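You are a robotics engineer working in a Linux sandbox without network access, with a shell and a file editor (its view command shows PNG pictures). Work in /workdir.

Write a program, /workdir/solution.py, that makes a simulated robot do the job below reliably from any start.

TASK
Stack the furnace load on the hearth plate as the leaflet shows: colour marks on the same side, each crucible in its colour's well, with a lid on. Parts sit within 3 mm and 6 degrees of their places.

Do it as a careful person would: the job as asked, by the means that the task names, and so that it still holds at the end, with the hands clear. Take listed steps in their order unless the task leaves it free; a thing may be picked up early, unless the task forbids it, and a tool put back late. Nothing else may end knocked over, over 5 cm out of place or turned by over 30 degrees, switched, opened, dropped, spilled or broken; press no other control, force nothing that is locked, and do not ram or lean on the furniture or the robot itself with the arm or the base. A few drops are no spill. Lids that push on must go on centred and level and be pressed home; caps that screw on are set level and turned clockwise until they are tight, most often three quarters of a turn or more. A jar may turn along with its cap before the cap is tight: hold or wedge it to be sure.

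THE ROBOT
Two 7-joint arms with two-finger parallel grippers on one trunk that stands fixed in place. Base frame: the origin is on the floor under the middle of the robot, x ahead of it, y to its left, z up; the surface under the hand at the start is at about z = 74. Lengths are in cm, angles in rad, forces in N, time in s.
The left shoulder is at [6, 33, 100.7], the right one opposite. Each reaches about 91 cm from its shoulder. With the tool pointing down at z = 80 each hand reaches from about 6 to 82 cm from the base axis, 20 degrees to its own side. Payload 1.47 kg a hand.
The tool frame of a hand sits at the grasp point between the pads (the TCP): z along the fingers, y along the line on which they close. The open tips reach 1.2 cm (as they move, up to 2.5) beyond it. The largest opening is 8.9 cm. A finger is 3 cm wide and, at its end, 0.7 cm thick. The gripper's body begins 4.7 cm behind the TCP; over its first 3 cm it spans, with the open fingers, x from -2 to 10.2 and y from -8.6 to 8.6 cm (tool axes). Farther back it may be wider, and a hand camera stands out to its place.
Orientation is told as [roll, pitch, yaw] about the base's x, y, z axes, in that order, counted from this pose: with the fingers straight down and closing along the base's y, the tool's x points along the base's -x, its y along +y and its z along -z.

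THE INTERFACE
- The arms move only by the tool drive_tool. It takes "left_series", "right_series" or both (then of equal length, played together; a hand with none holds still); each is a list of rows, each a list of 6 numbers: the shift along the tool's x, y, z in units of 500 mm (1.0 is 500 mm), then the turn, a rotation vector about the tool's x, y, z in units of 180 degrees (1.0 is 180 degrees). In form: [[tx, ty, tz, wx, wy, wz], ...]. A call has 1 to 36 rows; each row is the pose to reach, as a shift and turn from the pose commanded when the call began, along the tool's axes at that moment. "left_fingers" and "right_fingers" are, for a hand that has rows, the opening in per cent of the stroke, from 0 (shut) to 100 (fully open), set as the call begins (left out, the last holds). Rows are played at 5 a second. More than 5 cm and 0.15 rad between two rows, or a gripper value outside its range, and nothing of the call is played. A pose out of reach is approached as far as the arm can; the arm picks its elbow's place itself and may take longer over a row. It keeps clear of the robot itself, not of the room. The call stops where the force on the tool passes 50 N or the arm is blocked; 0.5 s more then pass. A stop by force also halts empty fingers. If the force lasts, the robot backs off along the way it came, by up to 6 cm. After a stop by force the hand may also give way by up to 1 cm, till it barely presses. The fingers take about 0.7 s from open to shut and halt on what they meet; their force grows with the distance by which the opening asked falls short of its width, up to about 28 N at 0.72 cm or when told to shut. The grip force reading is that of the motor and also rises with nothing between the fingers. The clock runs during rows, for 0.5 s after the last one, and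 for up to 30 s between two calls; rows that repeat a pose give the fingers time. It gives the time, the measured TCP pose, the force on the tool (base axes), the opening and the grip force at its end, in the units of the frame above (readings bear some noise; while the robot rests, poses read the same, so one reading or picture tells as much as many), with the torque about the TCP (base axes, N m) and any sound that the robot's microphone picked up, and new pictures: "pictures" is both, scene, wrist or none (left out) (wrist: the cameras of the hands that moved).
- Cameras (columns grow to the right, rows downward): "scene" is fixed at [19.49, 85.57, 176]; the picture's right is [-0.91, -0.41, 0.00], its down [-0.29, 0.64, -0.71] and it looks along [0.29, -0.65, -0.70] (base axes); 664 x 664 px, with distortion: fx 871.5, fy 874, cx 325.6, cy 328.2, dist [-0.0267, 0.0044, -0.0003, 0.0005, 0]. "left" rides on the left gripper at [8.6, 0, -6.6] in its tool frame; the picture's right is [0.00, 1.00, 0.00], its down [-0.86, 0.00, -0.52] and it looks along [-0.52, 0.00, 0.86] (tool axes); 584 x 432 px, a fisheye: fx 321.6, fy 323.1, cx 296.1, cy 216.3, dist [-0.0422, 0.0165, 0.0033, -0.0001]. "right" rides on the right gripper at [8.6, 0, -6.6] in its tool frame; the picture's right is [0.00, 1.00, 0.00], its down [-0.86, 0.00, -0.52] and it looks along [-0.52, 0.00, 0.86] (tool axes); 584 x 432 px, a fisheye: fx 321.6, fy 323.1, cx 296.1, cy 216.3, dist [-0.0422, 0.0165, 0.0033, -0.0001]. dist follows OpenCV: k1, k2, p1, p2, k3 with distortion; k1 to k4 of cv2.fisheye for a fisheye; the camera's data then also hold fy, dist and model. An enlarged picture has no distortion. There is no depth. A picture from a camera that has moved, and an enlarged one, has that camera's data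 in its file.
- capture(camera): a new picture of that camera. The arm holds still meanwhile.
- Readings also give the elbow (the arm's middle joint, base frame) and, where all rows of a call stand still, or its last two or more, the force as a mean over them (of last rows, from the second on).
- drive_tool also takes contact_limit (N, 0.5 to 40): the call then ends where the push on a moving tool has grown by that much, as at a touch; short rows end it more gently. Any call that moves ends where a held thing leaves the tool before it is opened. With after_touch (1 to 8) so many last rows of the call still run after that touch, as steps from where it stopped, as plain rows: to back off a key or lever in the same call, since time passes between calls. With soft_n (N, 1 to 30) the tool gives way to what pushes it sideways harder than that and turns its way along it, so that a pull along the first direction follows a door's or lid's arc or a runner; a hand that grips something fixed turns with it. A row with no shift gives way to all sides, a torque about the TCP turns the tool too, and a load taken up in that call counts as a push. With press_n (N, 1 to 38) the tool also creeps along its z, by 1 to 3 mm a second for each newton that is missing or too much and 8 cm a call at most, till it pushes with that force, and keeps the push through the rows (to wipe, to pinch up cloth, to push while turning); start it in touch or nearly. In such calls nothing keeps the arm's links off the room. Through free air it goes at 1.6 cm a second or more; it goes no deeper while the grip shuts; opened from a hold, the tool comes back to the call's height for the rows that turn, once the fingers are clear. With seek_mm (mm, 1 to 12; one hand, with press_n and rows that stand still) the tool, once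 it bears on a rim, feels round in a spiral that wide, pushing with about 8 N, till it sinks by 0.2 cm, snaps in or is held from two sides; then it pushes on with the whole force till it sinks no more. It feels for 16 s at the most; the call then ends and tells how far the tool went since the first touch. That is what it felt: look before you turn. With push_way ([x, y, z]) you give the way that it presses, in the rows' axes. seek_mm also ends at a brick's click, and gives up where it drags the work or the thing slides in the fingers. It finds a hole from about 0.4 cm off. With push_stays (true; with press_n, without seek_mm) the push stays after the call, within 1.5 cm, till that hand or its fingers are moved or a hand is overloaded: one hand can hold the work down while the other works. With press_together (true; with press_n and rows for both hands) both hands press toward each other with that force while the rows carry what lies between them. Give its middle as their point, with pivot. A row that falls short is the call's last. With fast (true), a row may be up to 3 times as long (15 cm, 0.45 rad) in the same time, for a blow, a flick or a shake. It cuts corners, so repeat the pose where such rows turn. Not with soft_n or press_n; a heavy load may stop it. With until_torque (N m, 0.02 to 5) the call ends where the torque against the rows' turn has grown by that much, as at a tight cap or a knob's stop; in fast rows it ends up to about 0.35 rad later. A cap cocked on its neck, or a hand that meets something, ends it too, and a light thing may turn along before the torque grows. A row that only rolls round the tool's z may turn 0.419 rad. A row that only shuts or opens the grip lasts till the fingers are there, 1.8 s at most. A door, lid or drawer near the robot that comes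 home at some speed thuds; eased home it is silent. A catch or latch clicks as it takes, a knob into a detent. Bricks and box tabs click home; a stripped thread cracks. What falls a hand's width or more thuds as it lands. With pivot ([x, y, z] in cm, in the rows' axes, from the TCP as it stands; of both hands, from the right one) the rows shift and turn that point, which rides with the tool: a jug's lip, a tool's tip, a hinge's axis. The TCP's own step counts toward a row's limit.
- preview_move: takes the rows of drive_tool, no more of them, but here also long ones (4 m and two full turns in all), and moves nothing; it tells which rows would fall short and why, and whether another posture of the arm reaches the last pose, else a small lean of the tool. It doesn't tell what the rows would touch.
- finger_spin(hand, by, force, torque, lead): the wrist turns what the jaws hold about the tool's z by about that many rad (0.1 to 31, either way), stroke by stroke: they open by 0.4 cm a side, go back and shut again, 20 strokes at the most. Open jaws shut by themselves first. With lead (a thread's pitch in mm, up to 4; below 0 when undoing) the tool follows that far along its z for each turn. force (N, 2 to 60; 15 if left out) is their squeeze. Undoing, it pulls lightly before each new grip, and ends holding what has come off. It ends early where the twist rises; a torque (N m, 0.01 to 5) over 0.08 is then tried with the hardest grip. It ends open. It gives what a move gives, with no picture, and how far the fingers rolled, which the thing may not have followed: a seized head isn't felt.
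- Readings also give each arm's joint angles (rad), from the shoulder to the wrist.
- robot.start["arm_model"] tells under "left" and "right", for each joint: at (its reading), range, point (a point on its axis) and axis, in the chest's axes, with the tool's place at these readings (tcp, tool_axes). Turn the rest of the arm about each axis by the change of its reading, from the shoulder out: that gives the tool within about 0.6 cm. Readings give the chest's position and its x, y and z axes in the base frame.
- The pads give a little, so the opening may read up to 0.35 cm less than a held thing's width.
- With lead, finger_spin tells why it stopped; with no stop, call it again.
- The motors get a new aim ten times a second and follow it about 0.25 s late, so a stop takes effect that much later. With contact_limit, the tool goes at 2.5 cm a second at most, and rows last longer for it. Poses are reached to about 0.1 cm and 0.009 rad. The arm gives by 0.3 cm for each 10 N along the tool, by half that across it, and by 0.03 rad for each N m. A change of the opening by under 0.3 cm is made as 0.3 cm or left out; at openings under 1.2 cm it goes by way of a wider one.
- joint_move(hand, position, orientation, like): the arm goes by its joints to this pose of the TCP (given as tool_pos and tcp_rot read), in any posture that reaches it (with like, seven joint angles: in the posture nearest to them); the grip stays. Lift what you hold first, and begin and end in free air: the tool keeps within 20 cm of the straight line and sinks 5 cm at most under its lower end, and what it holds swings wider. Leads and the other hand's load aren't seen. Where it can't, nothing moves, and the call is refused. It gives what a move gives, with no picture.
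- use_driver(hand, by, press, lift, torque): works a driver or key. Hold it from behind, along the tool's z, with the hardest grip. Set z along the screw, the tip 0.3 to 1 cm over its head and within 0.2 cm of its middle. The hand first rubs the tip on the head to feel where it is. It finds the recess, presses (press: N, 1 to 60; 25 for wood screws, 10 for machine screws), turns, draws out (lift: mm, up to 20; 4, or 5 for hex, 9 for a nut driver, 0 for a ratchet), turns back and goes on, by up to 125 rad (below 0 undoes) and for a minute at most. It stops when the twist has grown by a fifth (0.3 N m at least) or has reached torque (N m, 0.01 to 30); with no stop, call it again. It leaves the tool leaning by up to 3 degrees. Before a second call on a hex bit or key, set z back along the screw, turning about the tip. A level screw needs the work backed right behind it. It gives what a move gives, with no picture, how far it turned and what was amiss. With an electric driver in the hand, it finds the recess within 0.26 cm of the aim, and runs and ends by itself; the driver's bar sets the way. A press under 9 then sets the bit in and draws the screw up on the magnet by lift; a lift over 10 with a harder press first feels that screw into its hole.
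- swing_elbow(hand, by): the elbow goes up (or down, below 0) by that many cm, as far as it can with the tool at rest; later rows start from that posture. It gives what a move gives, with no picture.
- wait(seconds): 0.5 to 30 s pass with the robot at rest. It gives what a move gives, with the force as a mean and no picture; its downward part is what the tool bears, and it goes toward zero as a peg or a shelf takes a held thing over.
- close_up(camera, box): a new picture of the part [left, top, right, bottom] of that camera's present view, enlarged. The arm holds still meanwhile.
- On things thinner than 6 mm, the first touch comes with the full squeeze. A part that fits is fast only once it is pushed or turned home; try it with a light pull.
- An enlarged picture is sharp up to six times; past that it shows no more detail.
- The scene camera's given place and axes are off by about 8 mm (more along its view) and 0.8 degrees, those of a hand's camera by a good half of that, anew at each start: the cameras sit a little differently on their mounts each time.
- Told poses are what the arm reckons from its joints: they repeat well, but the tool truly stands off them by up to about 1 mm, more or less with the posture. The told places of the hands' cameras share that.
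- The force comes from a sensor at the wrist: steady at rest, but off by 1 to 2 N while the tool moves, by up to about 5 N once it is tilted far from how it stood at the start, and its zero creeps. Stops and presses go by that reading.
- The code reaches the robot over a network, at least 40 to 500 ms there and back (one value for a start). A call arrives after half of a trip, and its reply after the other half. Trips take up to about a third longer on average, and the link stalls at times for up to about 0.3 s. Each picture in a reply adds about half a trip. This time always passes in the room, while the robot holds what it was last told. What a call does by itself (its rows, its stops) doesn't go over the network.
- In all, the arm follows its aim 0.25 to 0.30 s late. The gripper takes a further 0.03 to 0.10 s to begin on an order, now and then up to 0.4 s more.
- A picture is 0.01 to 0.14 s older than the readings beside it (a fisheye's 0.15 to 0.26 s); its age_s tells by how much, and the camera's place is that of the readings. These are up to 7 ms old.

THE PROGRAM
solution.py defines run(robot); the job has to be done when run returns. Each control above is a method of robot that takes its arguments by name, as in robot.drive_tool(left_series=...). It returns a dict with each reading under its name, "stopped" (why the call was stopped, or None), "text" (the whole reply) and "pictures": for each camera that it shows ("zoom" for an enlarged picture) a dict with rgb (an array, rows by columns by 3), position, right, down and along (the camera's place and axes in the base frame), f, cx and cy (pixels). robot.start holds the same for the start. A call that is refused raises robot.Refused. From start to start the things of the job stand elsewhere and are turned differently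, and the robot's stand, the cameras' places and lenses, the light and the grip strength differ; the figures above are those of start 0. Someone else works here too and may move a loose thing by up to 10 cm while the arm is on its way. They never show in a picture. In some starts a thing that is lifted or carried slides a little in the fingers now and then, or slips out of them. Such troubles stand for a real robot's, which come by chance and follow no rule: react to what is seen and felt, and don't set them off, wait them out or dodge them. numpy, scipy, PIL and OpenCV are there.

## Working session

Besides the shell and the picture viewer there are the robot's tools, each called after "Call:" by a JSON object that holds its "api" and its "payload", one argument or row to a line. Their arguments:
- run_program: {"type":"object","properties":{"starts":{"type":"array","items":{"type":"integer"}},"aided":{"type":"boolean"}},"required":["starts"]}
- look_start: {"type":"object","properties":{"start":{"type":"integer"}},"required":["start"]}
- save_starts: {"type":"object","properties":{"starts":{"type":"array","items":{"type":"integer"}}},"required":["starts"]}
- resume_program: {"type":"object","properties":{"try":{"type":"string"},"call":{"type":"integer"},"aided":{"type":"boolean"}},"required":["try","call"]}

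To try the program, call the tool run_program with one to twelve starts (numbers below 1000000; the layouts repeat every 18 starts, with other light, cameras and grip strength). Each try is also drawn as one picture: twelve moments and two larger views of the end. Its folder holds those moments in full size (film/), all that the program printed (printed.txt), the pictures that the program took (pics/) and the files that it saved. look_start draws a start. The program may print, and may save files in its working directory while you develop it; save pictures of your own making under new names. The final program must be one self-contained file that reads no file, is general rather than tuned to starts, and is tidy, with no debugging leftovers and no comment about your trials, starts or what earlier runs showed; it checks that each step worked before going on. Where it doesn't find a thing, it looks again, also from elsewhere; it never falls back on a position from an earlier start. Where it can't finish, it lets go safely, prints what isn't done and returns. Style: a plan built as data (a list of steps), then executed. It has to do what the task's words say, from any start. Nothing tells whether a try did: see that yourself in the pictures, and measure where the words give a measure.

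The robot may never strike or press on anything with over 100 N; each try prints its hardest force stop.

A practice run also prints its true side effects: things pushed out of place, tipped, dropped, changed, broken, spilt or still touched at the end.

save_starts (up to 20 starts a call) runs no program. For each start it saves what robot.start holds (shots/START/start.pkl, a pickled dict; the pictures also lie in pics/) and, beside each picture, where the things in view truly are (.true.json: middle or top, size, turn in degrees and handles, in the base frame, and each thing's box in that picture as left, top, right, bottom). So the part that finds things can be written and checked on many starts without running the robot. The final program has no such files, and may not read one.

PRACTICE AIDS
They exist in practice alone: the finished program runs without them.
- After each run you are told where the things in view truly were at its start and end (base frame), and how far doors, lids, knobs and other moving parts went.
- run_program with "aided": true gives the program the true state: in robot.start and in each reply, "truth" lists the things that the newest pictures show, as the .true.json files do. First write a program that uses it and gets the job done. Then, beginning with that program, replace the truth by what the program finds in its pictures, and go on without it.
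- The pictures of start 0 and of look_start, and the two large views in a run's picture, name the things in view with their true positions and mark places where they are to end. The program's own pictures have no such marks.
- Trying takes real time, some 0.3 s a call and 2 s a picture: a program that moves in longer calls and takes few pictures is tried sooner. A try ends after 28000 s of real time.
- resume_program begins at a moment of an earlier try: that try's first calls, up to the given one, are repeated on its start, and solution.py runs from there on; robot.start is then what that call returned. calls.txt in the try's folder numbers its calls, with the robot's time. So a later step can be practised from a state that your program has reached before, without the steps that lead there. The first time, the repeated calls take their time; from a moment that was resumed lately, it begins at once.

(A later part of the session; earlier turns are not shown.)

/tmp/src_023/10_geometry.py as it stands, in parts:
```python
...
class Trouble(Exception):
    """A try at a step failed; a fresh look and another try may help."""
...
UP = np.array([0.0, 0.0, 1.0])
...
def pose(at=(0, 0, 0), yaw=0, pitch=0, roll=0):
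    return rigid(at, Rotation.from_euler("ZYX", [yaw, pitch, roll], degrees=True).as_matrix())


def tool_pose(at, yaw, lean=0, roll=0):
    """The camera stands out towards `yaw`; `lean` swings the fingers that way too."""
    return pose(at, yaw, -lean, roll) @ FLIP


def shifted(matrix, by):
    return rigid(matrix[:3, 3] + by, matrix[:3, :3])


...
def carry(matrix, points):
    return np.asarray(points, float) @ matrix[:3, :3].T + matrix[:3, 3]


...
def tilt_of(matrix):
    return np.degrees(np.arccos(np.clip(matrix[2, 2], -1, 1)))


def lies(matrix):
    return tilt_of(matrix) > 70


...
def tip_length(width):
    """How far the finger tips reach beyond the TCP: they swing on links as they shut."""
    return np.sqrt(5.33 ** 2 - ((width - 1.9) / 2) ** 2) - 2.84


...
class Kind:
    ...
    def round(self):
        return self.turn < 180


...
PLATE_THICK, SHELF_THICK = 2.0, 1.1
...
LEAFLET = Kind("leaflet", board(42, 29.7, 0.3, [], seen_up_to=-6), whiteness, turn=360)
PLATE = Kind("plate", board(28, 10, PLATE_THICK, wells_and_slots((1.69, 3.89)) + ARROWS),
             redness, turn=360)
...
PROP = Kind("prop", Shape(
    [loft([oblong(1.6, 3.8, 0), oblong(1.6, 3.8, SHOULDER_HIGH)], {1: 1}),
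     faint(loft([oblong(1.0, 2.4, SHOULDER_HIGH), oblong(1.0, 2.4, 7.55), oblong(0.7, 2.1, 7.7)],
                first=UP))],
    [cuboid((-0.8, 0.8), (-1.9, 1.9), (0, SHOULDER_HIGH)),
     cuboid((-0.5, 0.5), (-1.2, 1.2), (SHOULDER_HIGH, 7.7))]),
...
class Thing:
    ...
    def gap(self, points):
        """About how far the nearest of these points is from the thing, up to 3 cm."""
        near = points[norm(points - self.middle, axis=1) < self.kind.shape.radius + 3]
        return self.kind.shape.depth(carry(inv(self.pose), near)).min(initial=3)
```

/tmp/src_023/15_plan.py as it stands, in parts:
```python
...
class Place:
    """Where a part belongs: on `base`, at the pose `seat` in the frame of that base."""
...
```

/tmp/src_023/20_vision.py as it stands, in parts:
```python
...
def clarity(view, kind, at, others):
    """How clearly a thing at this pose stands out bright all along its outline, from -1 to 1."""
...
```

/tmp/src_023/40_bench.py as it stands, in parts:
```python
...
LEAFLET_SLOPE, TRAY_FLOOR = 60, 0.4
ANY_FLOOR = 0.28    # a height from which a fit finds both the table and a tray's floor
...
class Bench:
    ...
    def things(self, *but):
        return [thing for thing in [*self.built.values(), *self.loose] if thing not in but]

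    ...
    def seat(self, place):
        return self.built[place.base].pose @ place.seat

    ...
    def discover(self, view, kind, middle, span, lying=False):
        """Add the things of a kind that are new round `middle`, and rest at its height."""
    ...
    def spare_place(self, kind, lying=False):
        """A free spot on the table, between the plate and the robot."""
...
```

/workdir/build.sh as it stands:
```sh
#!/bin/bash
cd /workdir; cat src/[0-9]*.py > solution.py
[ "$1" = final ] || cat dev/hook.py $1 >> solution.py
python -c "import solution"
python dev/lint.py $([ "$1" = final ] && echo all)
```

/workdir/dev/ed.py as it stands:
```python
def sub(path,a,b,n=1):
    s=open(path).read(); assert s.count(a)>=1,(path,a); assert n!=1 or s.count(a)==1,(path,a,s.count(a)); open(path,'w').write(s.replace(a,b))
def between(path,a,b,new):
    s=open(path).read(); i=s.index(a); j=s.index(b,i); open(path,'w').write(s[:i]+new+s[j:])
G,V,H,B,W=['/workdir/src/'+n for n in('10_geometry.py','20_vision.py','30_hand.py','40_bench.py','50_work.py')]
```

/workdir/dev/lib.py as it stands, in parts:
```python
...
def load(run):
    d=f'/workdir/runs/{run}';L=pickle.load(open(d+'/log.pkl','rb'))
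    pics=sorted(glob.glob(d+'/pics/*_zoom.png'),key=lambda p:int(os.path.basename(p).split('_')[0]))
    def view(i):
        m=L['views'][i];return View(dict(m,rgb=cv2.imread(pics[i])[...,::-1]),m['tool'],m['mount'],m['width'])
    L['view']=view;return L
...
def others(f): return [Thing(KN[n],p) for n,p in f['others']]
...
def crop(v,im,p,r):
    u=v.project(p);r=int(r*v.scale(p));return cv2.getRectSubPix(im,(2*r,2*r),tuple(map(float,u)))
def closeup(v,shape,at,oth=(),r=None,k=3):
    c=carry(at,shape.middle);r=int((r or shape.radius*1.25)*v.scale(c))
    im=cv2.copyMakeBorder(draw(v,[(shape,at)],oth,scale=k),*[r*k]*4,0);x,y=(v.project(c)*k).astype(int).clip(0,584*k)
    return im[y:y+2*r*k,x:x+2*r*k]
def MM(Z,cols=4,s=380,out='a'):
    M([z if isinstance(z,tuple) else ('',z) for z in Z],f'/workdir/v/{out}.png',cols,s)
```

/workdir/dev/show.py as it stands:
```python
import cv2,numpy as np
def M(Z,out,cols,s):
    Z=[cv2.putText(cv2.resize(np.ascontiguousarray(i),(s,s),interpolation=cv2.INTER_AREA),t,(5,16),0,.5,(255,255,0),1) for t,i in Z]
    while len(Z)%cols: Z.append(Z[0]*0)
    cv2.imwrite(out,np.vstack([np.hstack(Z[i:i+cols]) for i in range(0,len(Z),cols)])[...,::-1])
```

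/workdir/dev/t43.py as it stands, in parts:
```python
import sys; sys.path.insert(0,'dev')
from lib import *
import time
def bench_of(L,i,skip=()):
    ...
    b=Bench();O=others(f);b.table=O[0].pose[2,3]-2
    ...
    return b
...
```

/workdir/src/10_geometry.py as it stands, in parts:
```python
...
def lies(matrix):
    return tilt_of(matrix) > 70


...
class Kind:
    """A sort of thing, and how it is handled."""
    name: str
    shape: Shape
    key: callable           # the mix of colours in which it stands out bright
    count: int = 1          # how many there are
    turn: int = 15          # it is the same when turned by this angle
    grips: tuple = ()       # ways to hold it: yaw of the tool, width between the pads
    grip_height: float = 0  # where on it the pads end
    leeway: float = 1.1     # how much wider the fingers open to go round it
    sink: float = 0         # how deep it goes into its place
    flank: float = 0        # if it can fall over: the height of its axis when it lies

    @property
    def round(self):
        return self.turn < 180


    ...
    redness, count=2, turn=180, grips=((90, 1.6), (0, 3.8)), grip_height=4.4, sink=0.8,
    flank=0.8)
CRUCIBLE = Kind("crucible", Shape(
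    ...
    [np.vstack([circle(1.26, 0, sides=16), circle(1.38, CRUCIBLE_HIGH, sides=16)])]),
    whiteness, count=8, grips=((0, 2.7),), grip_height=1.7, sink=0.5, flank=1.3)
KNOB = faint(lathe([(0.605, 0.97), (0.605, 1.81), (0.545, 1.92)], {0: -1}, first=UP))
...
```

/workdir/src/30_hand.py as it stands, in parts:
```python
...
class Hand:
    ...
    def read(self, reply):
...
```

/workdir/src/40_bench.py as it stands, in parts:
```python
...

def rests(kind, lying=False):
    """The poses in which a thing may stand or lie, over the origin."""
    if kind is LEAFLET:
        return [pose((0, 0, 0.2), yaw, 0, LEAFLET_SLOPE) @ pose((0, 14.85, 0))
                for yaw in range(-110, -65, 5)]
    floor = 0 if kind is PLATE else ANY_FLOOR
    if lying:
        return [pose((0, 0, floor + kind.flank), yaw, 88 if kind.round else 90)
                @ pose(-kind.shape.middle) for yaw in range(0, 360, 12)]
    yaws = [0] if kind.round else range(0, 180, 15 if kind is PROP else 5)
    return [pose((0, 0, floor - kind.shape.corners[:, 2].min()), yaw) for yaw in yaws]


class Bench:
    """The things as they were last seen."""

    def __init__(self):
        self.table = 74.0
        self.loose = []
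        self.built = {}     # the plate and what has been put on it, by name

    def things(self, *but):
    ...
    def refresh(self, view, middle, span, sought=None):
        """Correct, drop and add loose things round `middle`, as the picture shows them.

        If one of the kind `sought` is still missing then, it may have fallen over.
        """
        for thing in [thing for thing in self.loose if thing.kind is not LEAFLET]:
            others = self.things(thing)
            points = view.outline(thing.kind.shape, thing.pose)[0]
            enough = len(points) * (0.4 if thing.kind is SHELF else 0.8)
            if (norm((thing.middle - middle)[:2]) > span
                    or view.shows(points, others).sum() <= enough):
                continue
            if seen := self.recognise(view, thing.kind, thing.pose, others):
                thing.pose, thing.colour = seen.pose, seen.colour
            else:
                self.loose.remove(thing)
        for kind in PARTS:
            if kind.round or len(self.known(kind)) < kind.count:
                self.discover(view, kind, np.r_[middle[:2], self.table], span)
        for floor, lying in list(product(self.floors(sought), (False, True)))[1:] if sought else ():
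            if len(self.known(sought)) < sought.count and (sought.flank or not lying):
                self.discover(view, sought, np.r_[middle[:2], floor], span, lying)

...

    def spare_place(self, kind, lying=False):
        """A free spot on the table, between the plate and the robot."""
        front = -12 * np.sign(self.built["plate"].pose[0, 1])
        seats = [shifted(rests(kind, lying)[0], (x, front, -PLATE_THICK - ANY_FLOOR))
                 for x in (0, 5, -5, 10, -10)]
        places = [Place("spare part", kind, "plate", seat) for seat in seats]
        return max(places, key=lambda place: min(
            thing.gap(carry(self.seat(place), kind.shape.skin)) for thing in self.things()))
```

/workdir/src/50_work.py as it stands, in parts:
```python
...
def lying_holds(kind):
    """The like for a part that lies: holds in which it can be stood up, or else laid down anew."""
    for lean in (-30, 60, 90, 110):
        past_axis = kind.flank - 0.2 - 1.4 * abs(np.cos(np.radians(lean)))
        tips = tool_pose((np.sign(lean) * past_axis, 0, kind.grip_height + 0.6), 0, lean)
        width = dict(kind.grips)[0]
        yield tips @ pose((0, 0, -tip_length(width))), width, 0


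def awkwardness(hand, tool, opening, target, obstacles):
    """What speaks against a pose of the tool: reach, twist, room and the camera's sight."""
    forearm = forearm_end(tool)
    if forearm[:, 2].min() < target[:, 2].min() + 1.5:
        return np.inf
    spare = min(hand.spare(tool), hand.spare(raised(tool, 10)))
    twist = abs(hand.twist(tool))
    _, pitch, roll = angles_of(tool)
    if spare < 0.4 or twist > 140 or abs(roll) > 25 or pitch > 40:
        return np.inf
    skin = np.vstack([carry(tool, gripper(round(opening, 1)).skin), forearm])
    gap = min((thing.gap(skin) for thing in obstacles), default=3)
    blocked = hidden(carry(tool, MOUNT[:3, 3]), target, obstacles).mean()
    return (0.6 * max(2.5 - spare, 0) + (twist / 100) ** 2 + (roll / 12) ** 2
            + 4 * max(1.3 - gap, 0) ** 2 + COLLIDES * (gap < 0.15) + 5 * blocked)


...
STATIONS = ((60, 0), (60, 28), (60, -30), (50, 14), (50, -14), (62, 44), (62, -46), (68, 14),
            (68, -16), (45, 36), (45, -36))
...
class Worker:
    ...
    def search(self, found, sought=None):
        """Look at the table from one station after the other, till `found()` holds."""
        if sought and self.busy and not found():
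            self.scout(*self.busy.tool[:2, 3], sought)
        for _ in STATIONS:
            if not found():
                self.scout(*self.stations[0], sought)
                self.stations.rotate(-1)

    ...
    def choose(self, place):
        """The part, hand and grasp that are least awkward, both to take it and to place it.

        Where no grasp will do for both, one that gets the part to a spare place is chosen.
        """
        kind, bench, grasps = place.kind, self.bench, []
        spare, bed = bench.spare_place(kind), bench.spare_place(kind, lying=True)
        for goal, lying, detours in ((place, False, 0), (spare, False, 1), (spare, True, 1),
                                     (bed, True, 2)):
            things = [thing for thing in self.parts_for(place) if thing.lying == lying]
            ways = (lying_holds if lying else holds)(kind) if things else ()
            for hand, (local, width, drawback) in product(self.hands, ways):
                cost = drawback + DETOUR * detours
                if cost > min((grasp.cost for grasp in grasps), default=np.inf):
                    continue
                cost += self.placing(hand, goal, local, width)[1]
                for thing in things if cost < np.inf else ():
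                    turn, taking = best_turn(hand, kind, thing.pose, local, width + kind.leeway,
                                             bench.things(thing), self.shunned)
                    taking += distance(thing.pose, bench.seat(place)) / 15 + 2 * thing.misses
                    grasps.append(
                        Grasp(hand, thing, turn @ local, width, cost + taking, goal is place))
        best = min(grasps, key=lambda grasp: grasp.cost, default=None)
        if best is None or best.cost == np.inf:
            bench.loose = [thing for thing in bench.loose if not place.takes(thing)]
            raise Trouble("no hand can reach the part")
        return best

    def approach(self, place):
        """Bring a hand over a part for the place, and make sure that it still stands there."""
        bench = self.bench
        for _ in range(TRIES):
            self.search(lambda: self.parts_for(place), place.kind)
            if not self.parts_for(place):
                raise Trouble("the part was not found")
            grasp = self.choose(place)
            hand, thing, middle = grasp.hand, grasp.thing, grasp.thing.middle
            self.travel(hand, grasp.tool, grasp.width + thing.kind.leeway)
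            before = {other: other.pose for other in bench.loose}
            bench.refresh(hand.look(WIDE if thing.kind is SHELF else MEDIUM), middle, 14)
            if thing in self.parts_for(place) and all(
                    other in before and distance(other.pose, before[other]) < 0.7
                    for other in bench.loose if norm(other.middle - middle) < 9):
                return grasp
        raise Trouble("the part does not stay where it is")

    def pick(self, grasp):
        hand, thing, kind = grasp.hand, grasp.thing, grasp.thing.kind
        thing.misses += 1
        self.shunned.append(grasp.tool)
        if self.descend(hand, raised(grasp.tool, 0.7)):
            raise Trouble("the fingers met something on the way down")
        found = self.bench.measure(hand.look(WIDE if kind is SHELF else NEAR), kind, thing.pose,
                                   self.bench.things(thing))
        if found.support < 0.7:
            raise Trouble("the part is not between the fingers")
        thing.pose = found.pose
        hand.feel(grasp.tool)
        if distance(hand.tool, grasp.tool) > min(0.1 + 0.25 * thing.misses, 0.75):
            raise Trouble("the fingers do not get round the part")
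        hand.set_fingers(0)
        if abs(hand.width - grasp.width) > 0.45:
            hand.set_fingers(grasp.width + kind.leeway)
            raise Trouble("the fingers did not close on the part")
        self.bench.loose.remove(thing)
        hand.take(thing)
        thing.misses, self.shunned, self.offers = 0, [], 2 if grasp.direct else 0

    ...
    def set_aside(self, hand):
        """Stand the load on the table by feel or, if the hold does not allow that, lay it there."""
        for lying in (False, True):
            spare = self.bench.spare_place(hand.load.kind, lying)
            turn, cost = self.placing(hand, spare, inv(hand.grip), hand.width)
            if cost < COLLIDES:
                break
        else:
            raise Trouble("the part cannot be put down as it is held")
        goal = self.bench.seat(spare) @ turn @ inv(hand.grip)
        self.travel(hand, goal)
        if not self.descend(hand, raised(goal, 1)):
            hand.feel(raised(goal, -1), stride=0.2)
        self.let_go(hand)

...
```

Call:
{"api": "run_program", "payload": {
  "starts": [43,6,12,3,16]
}}

```text
start 43: the program ran to its end; ended at 3778 s after 357 calls; force stops 0; side effects: none; picture: runs/024_start43/film.png
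truly, at the start (base frame, cm): hearth plate middle [61.2, -4.6, 75.5], turned -86.0 degrees; kiln shelf middle [75.1, -2.2, 75.1], turned -85.0 degrees; kiln prop middle [73.6, 29.6, 78.4], turned -2.0 degrees; kiln prop middle [75.8, -36.9, 78.4], turned -90.0 degrees; firing ring middle [70.0, 36.9, 75.0], turned -90.0 degrees; red powder crucible middle [70.0, 24.3, 76.4], turned -90.0 degrees; crucible lid middle [64.1, 26.3, 75.5], turned 91.0 degrees; green powder crucible middle [58.7, 24.8, 76.0], turned 103.0 degrees; crucible lid middle [68.6, 18.1, 75.5], turned -171.0 degrees; yellow powder crucible middle [70.0, -36.9, 76.4], turned -90.0 degrees; crucible lid middle [69.8, 30.0, 75.5], turned -101.0 degrees; blue powder crucible middle [63.8, -24.1, 76.4], turned -90.0 degrees; crucible lid middle [76.2, 17.9, 75.5], turned -90.0 degrees; black powder crucible middle [65.0, 31.3, 76.4], turned -168.0 degrees; crucible lid middle [63.8, -36.9, 75.5], turned -90.0 degrees; pink powder crucible middle [58.7, 16.6, 76.0], turned -114.0 degrees
truly, at the end (base frame, cm): hearth plate middle [61.2, -4.6, 75.5], turned -86.0 degrees; kiln shelf middle [75.1, -2.2, 75.1], turned -85.0 degrees; kiln prop middle [75.1, 31.3, 76.5], turned -5.0 degrees; kiln prop middle [60.4, 6.9, 79.2], turned -86.0 degrees; firing ring middle [70.0, 36.9, 75.0], turned -90.0 degrees; red powder crucible middle [70.0, 24.3, 76.4], turned -90.0 degrees; crucible lid middle [64.1, 26.3, 75.5], turned 91.0 degrees; green powder crucible middle [58.7, 24.8, 76.0], turned 103.0 degrees; crucible lid middle [68.6, 18.1, 75.5], turned -171.0 degrees; yellow powder crucible middle [70.0, -36.9, 76.4], turned -90.0 degrees; crucible lid middle [69.8, 30.0, 75.5], turned -101.0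 degrees; blue powder crucible middle [63.8, -24.1, 76.4], turned -90.0 degrees; crucible lid middle [76.2, 17.9, 75.5], turned -90.0 degrees; black powder crucible middle [65.0, 31.3, 76.4], turned -168.0 degrees; crucible lid middle [63.8, -36.9, 75.5], turned -90.0 degrees; pink powder crucible middle [58.7, 16.6, 76.0], turned -114.0 degrees
first prop: injected
second prop: the part was not found
second prop: the part was not found
second prop: the part was not found
second prop: the part was not found
second prop: the part was not found
second prop: the part was not found
second prop: the part was not found
second prop: the part was not found
Giving up (the part was not found). Not done: second prop, firing ring, red crucible, green crucible, yellow crucible, blue crucible, lid of the red crucible, lid of the green crucible, lid of the yellow crucible, lid of the blue crucible, inspect the lower tier, shelf, black crucible, pink crucible, purple crucible, orange crucible, lid of the black crucible, lid of the pink crucible, lid of the purple crucible, lid of the orange crucible, inspect the upper tier, take the hands away

start 6: the program ran to its end; ended at 910 s after 164 calls; force stops 0; side effects: none; picture: runs/024_start6/film.png
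truly, at the start (base frame, cm): hearth plate middle [57.9, 0.7, 75.5], turned -84.0 degrees; kiln shelf middle [71.5, 2.0, 75.1], turned -90.0 degrees; kiln prop middle [69.4, 35.3, 78.4], turned -149.0 degrees; kiln prop middle [69.9, -32.7, 78.4], turned -89.0 degrees; firing ring middle [65.0, 41.9, 75.0], turned -90.0 degrees; red powder crucible middle [65.0, 29.3, 76.4], turned -90.0 degrees; crucible lid middle [60.0, 30.3, 75.5], turned -73.0 degrees; green powder crucible middle [53.2, 28.3, 76.0], turned -158.0 degrees; crucible lid middle [59.4, 23.1, 75.5], turned -164.0 degrees; yellow powder crucible middle [64.1, -32.8, 76.4], turned -89.0 degrees; crucible lid middle [72.9, 26.6, 75.5], turned -163.0 degrees; blue powder crucible middle [57.6, -20.1, 76.4], turned -89.0 degrees; crucible lid middle [65.4, 23.5, 75.5], turned 75.0 degrees; black powder crucible middle [53.7, 33.8, 76.0], turned 126.0 degrees; crucible lid middle [57.9, -32.9, 75.5], turned -89.0 degrees; pink powder crucible middle [65.0, 35.7, 76.4], turned -90.0 degrees
truly, at the end (base frame, cm): hearth plate middle [57.9, 0.7, 75.5], turned -84.0 degrees; kiln shelf middle [71.5, 2.0, 75.1], turned -90.0 degrees; kiln prop middle [70.5, 33.6, 76.5], turned 162.0 degrees; kiln prop middle [56.6, 12.2, 79.2], turned -84.0 degrees; red powder crucible middle [65.0, 29.3, 76.4], turned -90.0 degrees; crucible lid middle [60.0, 30.3, 75.5], turned -73.0 degrees; green powder crucible middle [53.2, 28.3, 76.0], turned -158.0 degrees; crucible lid middle [59.4, 23.1, 75.5], turned -164.0 degrees; yellow powder crucible middle [64.1, -32.8, 76.4], turned -89.0 degrees; crucible lid middle [72.9, 26.6, 75.5], turned -163.0 degrees; blue powder crucible middle [57.6, -20.1, 76.4],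 turned -89.0 degrees; crucible lid middle [65.4, 23.5, 75.5], turned 76.0 degrees; black powder crucible middle [53.7, 33.8, 76.0], turned 126.0 degrees; crucible lid middle [57.9, -32.9, 75.5], turned -89.0 degrees; pink powder crucible middle [65.0, 35.7, 76.4], turned -90.0 degrees; crucible lid middle [63.8, -20.0, 75.5], turned -89.0 degrees
first prop: injected
second prop: the part was not found
second prop: the part is not between the fingers
second prop: the part is not between the fingers
second prop: the part is not between the fingers
second prop: the part is not between the fingers
second prop: the part is not between the fingers
second prop: the part is not between the fingers
second prop: the part is not between the fingers
Giving up (the part is not between the fingers). Not done: second prop, firing ring, red crucible, green crucible, yellow crucible, blue crucible, lid of the red crucible, lid of the green crucible, lid of the yellow crucible, lid of the blue crucible, inspect the lower tier, shelf, black crucible, pink crucible, purple crucible, orange crucible, lid of the black crucible, lid of the pink crucible, lid of the purple crucible, lid of the orange crucible, inspect the upper tier, take the hands away

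start 12: the program ran to its end; ended at 3804 s after 370 calls; force stops 0; side effects: none; picture: runs/024_start12/film.png
truly, at the start (base frame, cm): hearth plate middle [63.8, -1.8, 75.5], turned -88.0 degrees; kiln shelf middle [76.5, -3.0, 75.1], turned -90.0 degrees; kiln prop middle [76.1, 24.1, 78.4], turned -163.0 degrees; kiln prop middle [75.5, -37.2, 78.4], turned -94.0 degrees; firing ring middle [70.0, 36.9, 75.0], turned -90.0 degrees; red powder crucible middle [58.6, 30.6, 76.0], turned 157.0 degrees; crucible lid middle [68.8, 24.8, 75.5], turned 55.0 degrees; green powder crucible middle [77.6, 31.3, 76.4], turned -116.0 degrees; crucible lid middle [70.0, 17.9, 75.5], turned -90.0 degrees; yellow powder crucible middle [69.7, -36.9, 76.4], turned -94.0 degrees; crucible lid middle [65.3, 19.0, 75.5], turned 80.0 degrees; blue powder crucible middle [64.3, -23.7, 76.4], turned -94.0 degrees; crucible lid middle [76.0, 16.1, 75.6], turned -94.0 degrees; black powder crucible middle [58.4, 22.3, 76.0], turned -129.0 degrees; crucible lid middle [63.5, -36.4, 75.5], turned -94.0 degrees; pink powder crucible middle [68.2, 30.6, 76.4], turned -107.0 degrees
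truly, at the end (base frame, cm): hearth plate middle [63.8, -1.8, 75.5], turned -88.0 degrees; kiln shelf middle [76.5, -3.0, 75.1], turned -90.0 degrees; kiln prop middle [80.4, 24.6, 77.2], turned 97.0 degrees; kiln prop middle [63.4, 9.8, 79.2], turned -88.0 degrees; firing ring middle [70.0, 36.9, 75.0], turned -90.0 degrees; red powder crucible middle [58.6, 30.6, 76.0], turned 157.0 degrees; crucible lid middle [68.8, 24.8, 75.5], turned 55.0 degrees; green powder crucible middle [77.6, 31.3, 76.4], turned -116.0 degrees; crucible lid middle [70.0, 17.9, 75.5], turned -90.0 degrees; yellow powder crucible middle [69.7, -36.9, 76.4], turned -94.0 degrees; crucible lid middle [65.3, 19.0, 75.5], turned 80.0 degrees; blue powder crucible middle [64.3, -23.7, 76.4], turned -94.0 degrees; crucible lid middle [76.0, 16.1, 75.6], turned -94.0 degrees; black powder crucible middle [58.4, 22.3, 76.0], turned -129.0 degrees; crucible lid middle [63.5, -36.4, 75.5], turned -94.0 degrees; pink powder crucible middle [68.2, 30.6, 76.4], turned -107.0 degrees
first prop: injected
second prop: the part was not found
second prop: the part was not found
second prop: the part was not found
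second prop: the part was not found
second prop: the part was not found
second prop: the part was not found
second prop: the part was not found
second prop: the part was not found
Giving up (the part was not found). Not done: second prop, firing ring, red crucible, green crucible, yellow crucible, blue crucible, lid of the red crucible, lid of the green crucible, lid of the yellow crucible, lid of the blue crucible, inspect the lower tier, shelf, black crucible, pink crucible, purple crucible, orange crucible, lid of the black crucible, lid of the pink crucible, lid of the purple crucible, lid of the orange crucible, inspect the upper tier, take the hands away

start 3: the program ran to its end; ended at 1050 s after 442 calls; force stops 0; side effects: none; picture: runs/024_start3/film.png
truly, at the start (base frame, cm): hearth plate middle [56.5, -2.0, 75.5], turned 71.0 degrees; kiln shelf middle [71.5, -3.0, 75.1], turned -90.0 degrees; kiln prop middle [70.8, 30.7, 78.4], turned -90.0 degrees; kiln prop middle [68.7, -35.8, 78.4], turned -90.0 degrees; firing ring middle [65.0, 36.9, 75.0], turned -90.0 degrees; red powder crucible middle [57.9, 17.9, 76.4], turned -161.0 degrees; crucible lid middle [58.8, 24.3, 75.5], turned -90.0 degrees; green powder crucible middle [58.8, 30.7, 76.4], turned -90.0 degrees; crucible lid middle [53.2, 23.7, 75.1], turned 23.0 degrees; yellow powder crucible middle [62.9, -35.8, 76.4], turned -90.0 degrees; crucible lid middle [71.2, 24.3, 75.5], turned -90.0 degrees; blue powder crucible middle [56.7, -23.0, 76.4], turned -90.0 degrees; crucible lid middle [71.2, 17.9, 75.5], turned -90.0 degrees; black powder crucible middle [64.7, 16.3, 76.4], turned -114.0 degrees; crucible lid middle [56.7, -35.8, 75.5], turned -90.0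 degrees; pink powder crucible middle [65.0, 30.7, 76.4], turned -90.0 degrees
truly, at the end (base frame, cm): hearth plate middle [56.5, -2.0, 75.5], turned 71.0 degrees; kiln shelf middle [56.5, -2.0, 82.7], turned 71.0 degrees; kiln prop middle [52.8, -13.0, 79.2], turned -109.0 degrees; kiln prop middle [60.2, 9.0, 79.2], turned -109.0 degrees; firing ring middle [59.9, -3.1, 76.6], turned -122.0 degrees; red powder crucible middle [54.2, -8.8, 77.5], turned -89.0 degrees; crucible lid middle [57.4, 0.3, 79.6], turned -169.0 degrees; green powder crucible middle [55.8, -4.2, 77.5], turned -46.0 degrees; crucible lid middle [57.3, 0.2, 86.7], turned 5.0 degrees; yellow powder crucible middle [57.4, 0.3, 77.5], turned 11.0 degrees; crucible lid middle [58.9, 4.7, 86.7], turned -170.0 degrees; blue powder crucible middle [58.9, 4.8, 77.5], turned -48.0 degrees; crucible lid middle [58.9, 4.8, 79.6], turned -64.0 degrees; black powder crucible middle [54.2, -8.8, 84.6], turned -176.0 degrees; crucible lid middle [55.8, -4.3, 86.7], turned -33.0 degrees; pink powder crucible middle [55.8, -4.4, 84.6], turned -166.0 degrees
first prop: injected

start 16: the program ran to its end; ended at 3768 s after 365 calls; force stops 0; side effects: none; picture: runs/024_start16/film.png
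truly, at the start (base frame, cm): hearth plate middle [56.7, -4.6, 75.5], turned -89.0 degrees; kiln shelf middle [69.3, -3.6, 75.1], turned -94.0 degrees; kiln prop middle [73.5, 30.4, 78.4], turned 0.0 degrees; kiln prop middle [70.9, -37.4, 78.4], turned -87.0 degrees; firing ring middle [65.0, 36.9, 75.0], turned -90.0 degrees; red powder crucible middle [73.3, 24.1, 76.4], turned 128.0 degrees; crucible lid middle [58.8, 24.3, 75.5], turned -90.0 degrees; green powder crucible middle [58.8, 30.7, 76.4], turned -90.0 degrees; crucible lid middle [65.2, 16.2, 75.6], turned 71.0 degrees; yellow powder crucible middle [65.1, -37.7, 76.4], turned -87.0 degrees; crucible lid middle [53.8, 16.2, 75.3], turned -67.0 degrees; blue powder crucible middle [58.2, -25.3, 76.4], turned -87.0 degrees; crucible lid middle [73.5, 18.5, 75.6], turned 129.0 degrees; black powder crucible middle [53.2, 28.2, 76.0], turned -179.0 degrees; crucible lid middle [58.9, -38.1, 75.5], turned -87.0 degrees; pink powder crucible middle [63.5, 29.0, 76.4], turned 1.0 degrees
truly, at the end (base frame, cm): hearth plate middle [56.7, -4.6, 75.5], turned -89.0 degrees; kiln shelf middle [69.3, -3.6, 75.1], turned -94.0 degrees; kiln prop middle [73.4, 29.3, 77.0], turned 99.0 degrees; kiln prop middle [56.5, 7.0, 79.2], turned -89.0 degrees; firing ring middle [65.0, 36.9, 75.0], turned -90.0 degrees; red powder crucible middle [67.4, 31.2, 76.4], turned 124.0 degrees; crucible lid middle [58.8, 24.3, 75.5], turned -90.0 degrees; green powder crucible middle [58.8, 30.7, 76.4], turned -90.0 degrees; crucible lid middle [65.2, 16.2, 75.6], turned 71.0 degrees; yellow powder crucible middle [65.1, -37.7, 76.4], turned -87.0 degrees; crucible lid middle [53.8, 16.2, 75.3], turned -67.0 degrees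; blue powder crucible middle [58.2, -25.3, 76.4], turned -87.0 degrees; crucible lid middle [73.5, 18.5, 75.6], turned 129.0 degrees; black powder crucible middle [53.2, 28.2, 76.0], turned -179.0 degrees; crucible lid middle [58.9, -38.1, 75.5], turned -87.0 degrees; pink powder crucible middle [63.5, 29.0, 76.4], turned 1.0 degrees
first prop: injected
second prop: the part was not found
second prop: the part was not found
second prop: the part was not found
second prop: the part was not found
second prop: the part was not found
second prop: the part was not found
second prop: the part was not found
second prop: the part was not found
Giving up (the part was not found). Not done: second prop, firing ring, red crucible, green crucible, yellow crucible, blue crucible, lid of the red crucible, lid of the green crucible, lid of the yellow crucible, lid of the blue crucible, inspect the lower tier, shelf, black crucible, pink crucible, purple crucible, orange crucible, lid of the black crucible, lid of the pink crucible, lid of the purple crucible, lid of the orange crucible, inspect the upper tier, take the hands away
```

```bash
cd /workdir; for s in 43 6 12 16; do grep -A6 INJECT runs/024_start$s/out.txt | cut -c1-200 | head -8; done; cat > dev/t51.py <<'E'
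import sys; sys.path.insert(0,'dev')
from lib import *
Z=[]
for s,p in((43,(75.1,31.3,76.5)),(6,(70.5,33.6,76.5)),(12,(80.4,24.6,77.2)),(16,(73.4,29.3,77))):
    L=load(f'024_start{s}'); p=np.array(p); n=0
    for i in range(20,len(L['views'])):
        m=L['views'][i]; cam=m['tool']@m['mount']; l=(p-cam[:3,3])@cam[:3,:3]; u=l[:2]/l[2]*m['f']+[m['cx'],m['cy']]
        if l[2]>0 and (u>90).all() and (u<490).all():
            v=L['view'](i); Z.append((f'{s} v{i}',crop(v,v.image.clip(0,255).astype(np.uint8),p,8))); n+=1
            if n==3: break
MM(Z,6,250)
E
python dev/t51.py
```

```text
 173.7 !! INJECT topple prop None [75.26 32.45 80.60|-6.9 0.0 50.0]
 183.5   c52 left {'contact_limit': 4} [75.29, 32.49, 80.59] w 3.8 F [-0.3, 0.4, -1.1]  
 185.1   c53 left {'left_fingers': 78.65168539325842} [75.28, 32.48, 80.57] w 7.03 F [-0.4, 0.3, -0.3]  
 190.2 !! put injected
 190.2 == SURVEY
 223.8   plate [61.34 -4.68 76.13|-85.5 0.0 0.0]
 223.8 == STEP first prop
 160.9 !! INJECT topple prop None [70.80 34.55 80.61|-15.4 0.0 50.0]
 171.5   c50 left {'contact_limit': 4} [70.78, 34.56, 80.59] w 3.81 F [-0.3, 0.1, -1.3]  
 173.1   c51 left {'left_fingers': 78.65168539325842} [70.77, 34.55, 80.57] w 7.03 F [-0.3, -0.3, -0.5]  
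 178.1 !! put injected
 178.1 == SURVEY
 211.2   plate [57.89 0.68 76.23|-83.7 0.0 0.0]
 211.2 == STEP first prop
 158.3 !! INJECT topple prop None [76.90 24.64 80.82|-95.2 0.0 50.0]
 171.3   c53 left {'contact_limit': 4} [76.91, 24.63, 80.81] w 3.82 F [0.6, -0.8, 0.0]  
 172.8   c54 left {'left_fingers': 78.65168539325842} [76.91, 24.64, 80.8] w 7.06 F [0.6, -0.6, 0.8]  
 184.2 !! put injected
 184.2 == SURVEY
 216.6   plate [63.70 -1.83 76.08|-88.2 0.0 0.0]
 216.6 == STEP first prop
 176.1 !! INJECT topple prop None [73.55 29.91 80.73|117.6 0.0 -50.0]
 189.4   c55 left {'contact_limit': 4} [73.55, 29.89, 80.71] w 3.81 F [-0.1, 0.1, -2.1]  
 191.2   c56 left {'left_fingers': 78.65168539325842} [73.55, 29.89, 80.71] w 7.04 F [-0.1, 0.1, -1.1]  
 200.0   v16 refresh gone red(73.4,24.2,t0) new prop(72.2,29.1,t22) red(67.4,31.4,t0)
 200.0 !! put injected
 200.0 == SURVEY
 223.9   plate [56.81 -4.56 76.24|-88.8 0.0 0.0]
```

View /workdir/v/a.png

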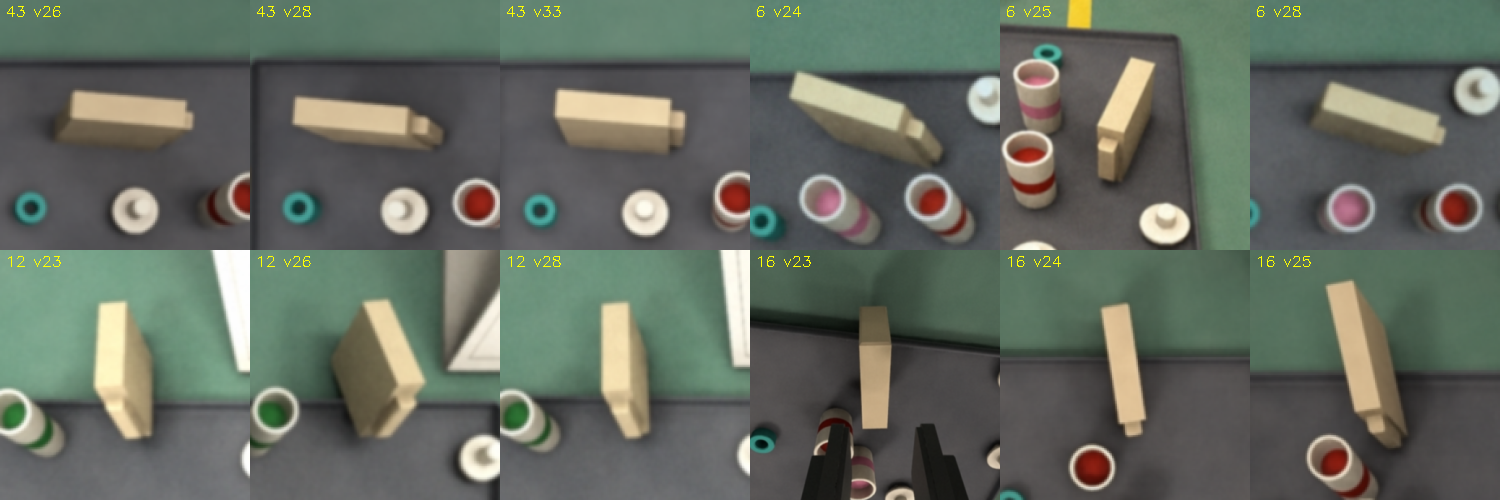

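```bash
cd /workdir; python - <<'E'
import sys; sys.path.insert(0,'dev')
from ed import *
sub(G,'''    flank: float = 0        # if it can fall over: the height of its axis when it lies
''','''    flanks: tuple = ()      # if it can fall over: how high its axis lies, for each of the grips
''')
sub(G,'flank=0.8)','flanks=(1.9, 0.8))')
sub(G,'flank=1.3)','flanks=(1.3,))')
sub(G,'tilt_of(matrix) > 70','tilt_of(matrix) > 50')
between(B,'def rests(kind, lying=False):','class Bench:','''def postures(kind):
    """The ways in which a thing can rest on the origin: standing, and then lying."""
    lying = [pose(UP * flank, 0, 88 if kind.round else 90) @ pose(-kind.shape.middle, -yaw)
             for (yaw, _), flank in zip(kind.grips, kind.flanks)]
    return [pose(-UP * kind.shape.corners[:, 2].min()), *lying]


def rests(kind, lying=False):
    """The poses in which to look for a thing, over the origin."""
    if kind is LEAFLET:
        return [pose((0, 0, 0.2), yaw, 0, LEAFLET_SLOPE) @ pose((0, 14.85, 0))
                for yaw in range(-110, -65, 5)]
    if lying:
        yaws = range(0, 360, 12)
    else:
        yaws = [0] if kind.round else range(0, 180, 15 if kind is PROP else 5)
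    return [pose((0, 0, 0 if kind is PLATE else ANY_FLOOR), yaw) @ posture
            for posture in postures(kind) if lies(posture) == lying for yaw in yaws]


''')
sub(B,'(sought.flank or not lying)','(sought.flanks or not lying)')
s=open(B).read(); i=s.index('    def spare_place(')
open(B,'w').write(s[:i]+'''    def spare_places(self, kind):
        """For each posture a free spot on the table, between the plate and the robot."""
        def room(place):
            skin = carry(self.seat(place), kind.shape.skin)
            return min(thing.gap(skin) for thing in self.things())

        front = -12 * np.sign(self.built["plate"].pose[0, 1])
        return [max((Place("spare part", kind, "plate", shifted(posture, (x, front, -PLATE_THICK)))
                     for x in (0, 5, -5, 10, -10)), key=room) for posture in postures(kind)]
''')
between(W,'''    for lean in (-30, 60, 90, 110):''','def awkwardness','''    for ((yaw, width), flank), lean in product(zip(kind.grips, kind.flanks), (-30, 60, 90, 110)):
        past_axis = min(flank - 0.2 - 1.4 * abs(np.cos(np.radians(lean))), 1.1)
        tips = tool_pose((np.sign(lean) * past_axis, 0, kind.grip_height + 0.6), 0, lean)
        yield pose(yaw=yaw) @ tips @ pose((0, 0, -tip_length(width))), width, 0


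''')
sub(W,'''        spare, bed = bench.spare_place(kind), bench.spare_place(kind, lying=True)
        for goal, lying, detours in ((place, False, 0), (spare, False, 1), (spare, True, 1),
                                     (bed, True, 2)):
''','''        spare, *beds = bench.spare_places(kind)
        for goal, lying, detours in ((place, False, 0), (spare, False, 1), (spare, True, 1),
                                     *((bed, True, 2) for bed in beds)):
''')
sub(W,'''        for lying in (False, True):
            spare = self.bench.spare_place(hand.load.kind, lying)
''','''        for spare in self.bench.spare_places(hand.load.kind):
''')
sub(W,'''        for _ in STATIONS:
''','''        for _ in STATIONS * (2 if sought else 1):
''')
sub(W,'''raise Trouble("the part was not found")''','''raise LookupError(f"no part was found for the {place.name}")''')
E
./build.sh final; cat dev/inj_small.py; awk '$1>185 && $1<260' runs/023_start53/out.txt | cut -c1-170 | head -12;  awk '$1>735 && $1<790' runs/023_start46/out.txt | cut -c1-170 | head -12; grep -n "prop(" runs/024_start6/out.txt | cut -c1-200| head
```

```text
unused ['self', 'thing']
unused members []
long []

# ======== fault injection: drop small parts on their way, or seat them badly
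_inj = dict(rng=None, seen=set())
_mp = make_plan
def make_plan():
    plan = _mp(); i = [s.name for s in plan].index('shelf')
    return plan[:i] + plan[-1:]
def _rng(s):
    _inj['rng'] = _inj['rng'] or np.random.default_rng(int(abs(s.robot.start['left_tool_pos'][0]) * 1000))
    return _inj['rng']
_lower = Worker.lower
def _drop(s, hand, place):
    rng = _rng(s)
    if place.name not in _inj['seen']:
        _inj['seen'].add(place.name)
        u = rng.uniform()
        turn, _ = s.placing(hand, place, inv(hand.grip), hand.width)
        goal = s.bench.seat(place) @ turn @ inv(hand.grip)
        if u < P_DROP:
            k = rng.uniform(0, 1) ** 1.5
            s.travel(hand, shifted(goal, k * (hand.tool - goal)[:3, 3] * [1, 1, 0]))
            _p('!! INJECT drop', place.name, round(k, 2), _ps(hand.load.pose))
            hand.load = None; hand.set_fingers(hand.width + .6); hand.set_fingers(0)
            raise Dropped('injected')
        if u < P_DROP + P_SEAT:
            a = rng.uniform(0, 7); d = rng.uniform(.3, .7) * np.array([np.cos(a), np.sin(a), 0])
            s.travel(hand, goal); s.descend(hand, raised(shifted(goal, d), place.kind.sink + .5))
            hand.feel(raised(hand.aim, -1), stride=.2)
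            _p('!! INJECT seat', place.name, d)
            thing = s.let_go(hand); thing.pose = s.bench.seat(place) @ turn
            return thing
    return _lower(s, hand, place)
Worker.lower = _drop
def _execute(self, plan):
    failures = Counter()
    while step := next((step for step in plan if step.name not in self.done), None):
        try:
            if step.action != 'put' or step.arguments[0].base in self.bench.built: getattr(self, step.action)(*step.arguments)
            self.done.add(step.name)
        except (Trouble, self.robot.Refused) as trouble:
            failures[step.name] += 3 if 'not found' in str(trouble) else 1
            if failures[step.name] >= 6: print('LOST', step.name, trouble); _p('!! LOST', step.name); self.done.add(step.name)
Worker.execute = _execute
 186.9   c63 right {'contact_limit': 4} [74.07, -32.19, 82.08] w 2.68 F [-0.1, 0.3, 0.2]  
 186.9     v20 measure prop [74.09 -32.19 74.58|83.5 -0.0 0.0] d [0.08 0.01 0.07] tool [ 0.02 -0.03  7.5 ] s0.98 sh1.00
 186.9     v20 measure prop [74.08 -32.19 74.57|83.5 -0.0 -0.0] d [ 0.4  -0.03  0.45] tool [ 0.01 -0.03  7.51] s0.98 sh1.00
 188.8   c65 right {'contact_limit': 4} [74.09, -32.18, 81.43] w 2.68 F [-0.1, 0.3, 0.0]  
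 190.4   c66 right {'right_fingers': 0.0} [74.09, -32.18, 81.44] w 1.6 F [-0.1, 0.2, 0.0]  
 192.2   c67 right {} [74.05, -32.22, 91.29] w 0.0 F [0.1, 0.2, -0.6] stopped in row 5 (right hand): the held thing left the tool; the commanded pose is now the measured 
 194.4   v21 refresh gone new prop(71.5,-32.5,t0)
 194.4 !! put the part slipped out of the fingers
 194.4 == SURVEY
 222.4   SITS first prop True [0.03 -0.05 0.04|-179.7 -0.2 0.8] s0.92 sh0.77
 222.4   plate [62.90 2.09 76.14|-82.9 0.0 0.0]
 222.4 == STEP second prop
 736.3   c302 right {'right_fingers': 0.0} [57.77, -32.19, 78.78] w 2.68 F [0.0, 0.0, 0.4]  
 738.3   c303 right {} [57.69, -32.15, 92.1] w 0.0 F [-0.2, -0.1, -0.6] stopped in row 6 (right hand): the held thing left the tool; the commanded pose is now the measure
 740.4   v88 refresh gone new purple(57.6,-34.8,t0)
 740.4 !! put the part slipped out of the fingers
 740.4 == SURVEY
 755.6   SITS black crucible True [-0.06 -0.12 0.07|-120.1 0.3 -0.2] s0.96 sh0.85
 755.6   SITS pink crucible True [0.01 -0.06 0.04|-150.1 0.4 -0.3] s0.96 sh0.85
 755.6   plate [59.79 -1.74 76.22|91.9 0.0 0.0]
 755.6 == STEP purple crucible
 755.6   grasp right True [57.62 -34.80 74.60|-0.8 0.0 -0.0] tool [-76.  -0.  -0.] w 2.7 cost 3.1
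 783.1   c314 right {'contact_limit': 4} [57.58, -34.73, 79.3] w 3.76 F [-0.1, 0.0, -0.1]  
 783.1     v92 measure crucible [57.60 -34.82 74.58|2.0 -0.0 0.0] d [-0.04  0.03 -0.02] tool [ 0.09 -0.01  4.72] s0.99 sh1.00
8: 102.0   v12 refresh gone new prop(69.5,35.4,t0) black(53.2,34.1,t10) pink(65.1,35.8,t0) green(52.8,28.1,t7) red(65.7,29.9,t15) lid(60.0,30.3,t0) lid(72.9,26.6,t0) ring(65.0,41.9,t0)
9: 122.4   v13 refresh gone new prop(69.9,-32.6,t0) purple(57.7,-26.4,t0) yellow(64.2,-32.8,t0) orange(64.0,-26.3,t0) lid(70.2,-26.2,t0) lid(57.9,-32.9,t0)
65: 300.0   v24 refresh gone new prop(70.4,15.4,t88)
67: 340.4   v25 refresh gone prop(70.4,15.4,t88) new
73: 791.2   v38 refresh gone new prop(56.4,13.8,t5)
```

```bash
cd /workdir; sed -n 73,84p runs/024_start6/out.txt | cut -c1-200; cat > dev/t52.py <<'E'
import sys; sys.path.insert(0,'dev')
from lib import *
Z=[]
L=load('024_start6')
for i,p in((24,(70.4,15.4)),(38,(56.4,13.8)),(39,(56.4,13.8)),(40,(56.4,13.8))):
    F=[f for f in L['fits'] if f['view']==i and f['kind']=='prop' and norm(f['pose'][:2,3]-p)<1]
    if not F: continue
    f=max(F,key=lambda f:f['support']); v=L['view'](i)
    print(i,f['pose'][:3,3],f['support'],f['share'],clarity(v,PROP,f['pose'],others(f)))
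    Z.append((f'v{i}',closeup(v,PROP.shape,f['pose'],others(f))))
MM(Z,4,380)
E
python dev/t52.py
```

```text
 791.2   v38 refresh gone new prop(56.4,13.8,t5)
 791.2   grasp left True [56.41 13.83 76.56|96.2 0.9 -5.1] tool [-87. -31.   6.] w 3.8 cost 10.5
 832.3   c129 left {'contact_limit': 4} [55.66, 15.07, 84.32] w 4.87 F [-0.4, 0.6, -0.3]  
 832.3     v40 measure prop [55.63 14.07 76.56|96.2 -0.0 -0.0] d [-0.08  0.2   0.03] tool [-3.11  0.82  7.14] s0.42 sh0.81
 832.3 !! put the part is not between the fingers
 832.3 == STEP second prop
 832.3   grasp left True [56.41 13.83 76.56|96.2 0.9 -5.1] tool [-87. -31.   6.] w 3.8 cost 15.5
 842.5   c134 left {'contact_limit': 4} [55.67, 15.04, 84.38] w 4.87 F [-0.6, 0.3, -0.1]  
 842.5     v42 measure prop [55.65 14.07 76.52|96.2 0.0 0.0] d [-0.06  0.2  -0.  ] tool [-3.18  0.82  7.2 ] s0.38 sh0.81
 842.5 !! put the part is not between the fingers
 842.5 == STEP second prop
 842.5   grasp left True [56.41 13.83 76.56|96.2 0.9 -5.1] tool [-87. -31.   6.] w 3.8 cost 20.5
24 [70.432 15.407 77.14 ] 0.8953488372093024 0.9180327868852459 0.6088641155293731
38 [56.41  13.826 76.556] 0.9147286821705426 0.9931506849315068 0.31020218405801797
40 [56.403 13.782 76.833] 0.48717948717948717 0.7246376811594203 -0.2450302587382596
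```

View /workdir/v/a.png

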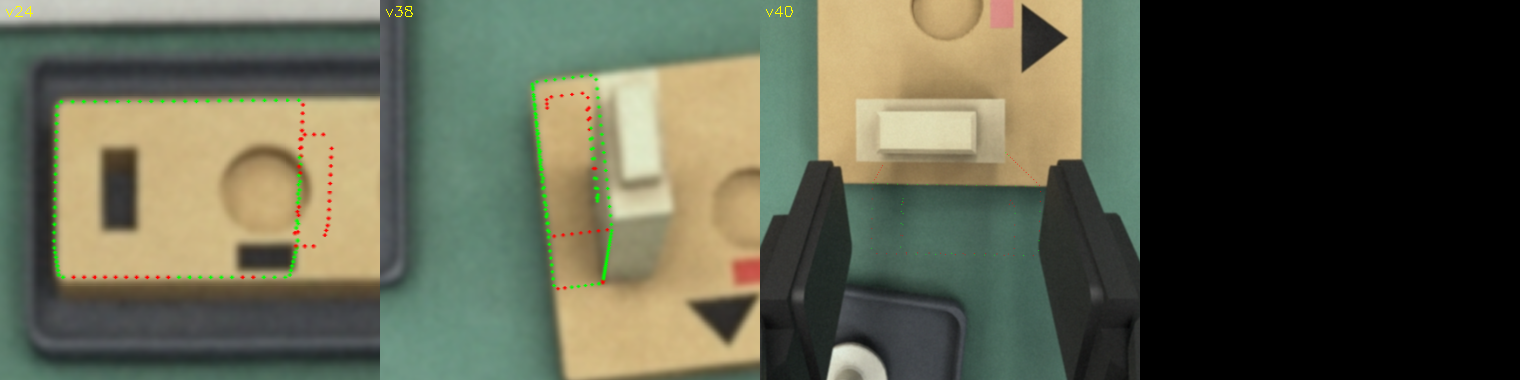

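```bash
cd /workdir; python - <<'E'
import sys; sys.path.insert(0,'dev')
from ed import *
sub(W,'''        if found.support < 0.7:
            raise Trouble("the part is not between the fingers")
''','''        if found.support < 0.7:
            self.bench.loose.remove(thing)
            raise Trouble("the part is not between the fingers")
''')
E
cat > dev/t53.py <<'E'
import sys; sys.path.insert(0,'dev')
from t43 import *
from multiprocessing import Pool
def job(a):
    s,p,i=a; L=load(f'024_start{s}'); b=bench_of(L,i); v=L['view'](i); t=time.time()
    b.loose=[x for x in b.loose if x.kind is not PROP]
    mid=v.eye+v.camera[:3,2]*(b.table-v.eye[2])/v.camera[2,2]+[4,0,0]
    b.discover(v,PROP,mid,24,True)
    return s,i,round(time.time()-t,1),[((x.middle-p).round(1).tolist(),round(tilt_of(x.pose)),round(abs(x.pose[2,0]),2)) for x in b.loose if x.kind is PROP]
J=[]
for s,p in((43,(75.1,31.3,76.5)),(6,(70.5,33.6,76.5)),(12,(80.4,24.6,77.2)),(16,(73.4,29.3,77))):
    L=load(f'024_start{s}'); p=np.array(p); n=0
    for i in range(14,len(L['views'])):
        m=L['views'][i]; cam=m['tool']@m['mount']; l=(p-cam[:3,3])@cam[:3,:3]; u=l[:2]/l[2]*m['f']+[m['cx'],m['cy']]
        if l[2]>0 and (u>50).all() and (u<530).all() and any(f['view']==i and 'scout' in f['who'] for f in L['fits']):
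            J.append((s,p,i)); n+=1
            if n==5: break
for r in Pool(4).imap(job,J): print(r,flush=True)
E
nproc; OMP_NUM_THREADS=1 python dev/t53.py
```

```text
2
(43, 16, 26.0, [])
(43, 23, 22.4, [([-0.0, 0.9, -0.0], 90, np.float64(0.0))])
(43, 24, 22.5, [([-0.0, 0.1, -0.1], 90, np.float64(0.0))])
(43, 26, 28.7, [])
(43, 28, 27.6, [([-0.0, 0.0, -0.1], 90, np.float64(0.0))])
(6, 16, 28.8, [([0.1, -0.0, -0.0], 90, np.float64(0.0))])
(6, 23, 26.9, [([0.5, 1.3, -0.4], 90, np.float64(0.0))])
(6, 24, 25.8, [])
(6, 26, 24.4, [])
(6, 28, 27.0, [([-3.9, 15.9, 0.1], 99, np.float64(0.16))])
(12, 16, 26.0, [([-27.3, -0.5, -0.7], 90, np.float64(0.0))])
(12, 23, 24.3, [([0.8, 0.1, -0.4], 104, np.float64(0.0))])
(12, 26, 29.7, [])
(12, 28, 24.7, [([0.8, 0.1, -0.4], 105, np.float64(0.01))])
(12, 32, 21.4, [])
(16, 16, 27.7, [([1.1, 0.2, -0.8], 90, np.float64(0.0)), ([-22.2, -4.8, -0.6], 88, np.float64(0.18))])
Still running in the background as job /tmp/bash_jobs.1000/ac696d72b840 (pid 7200).
```

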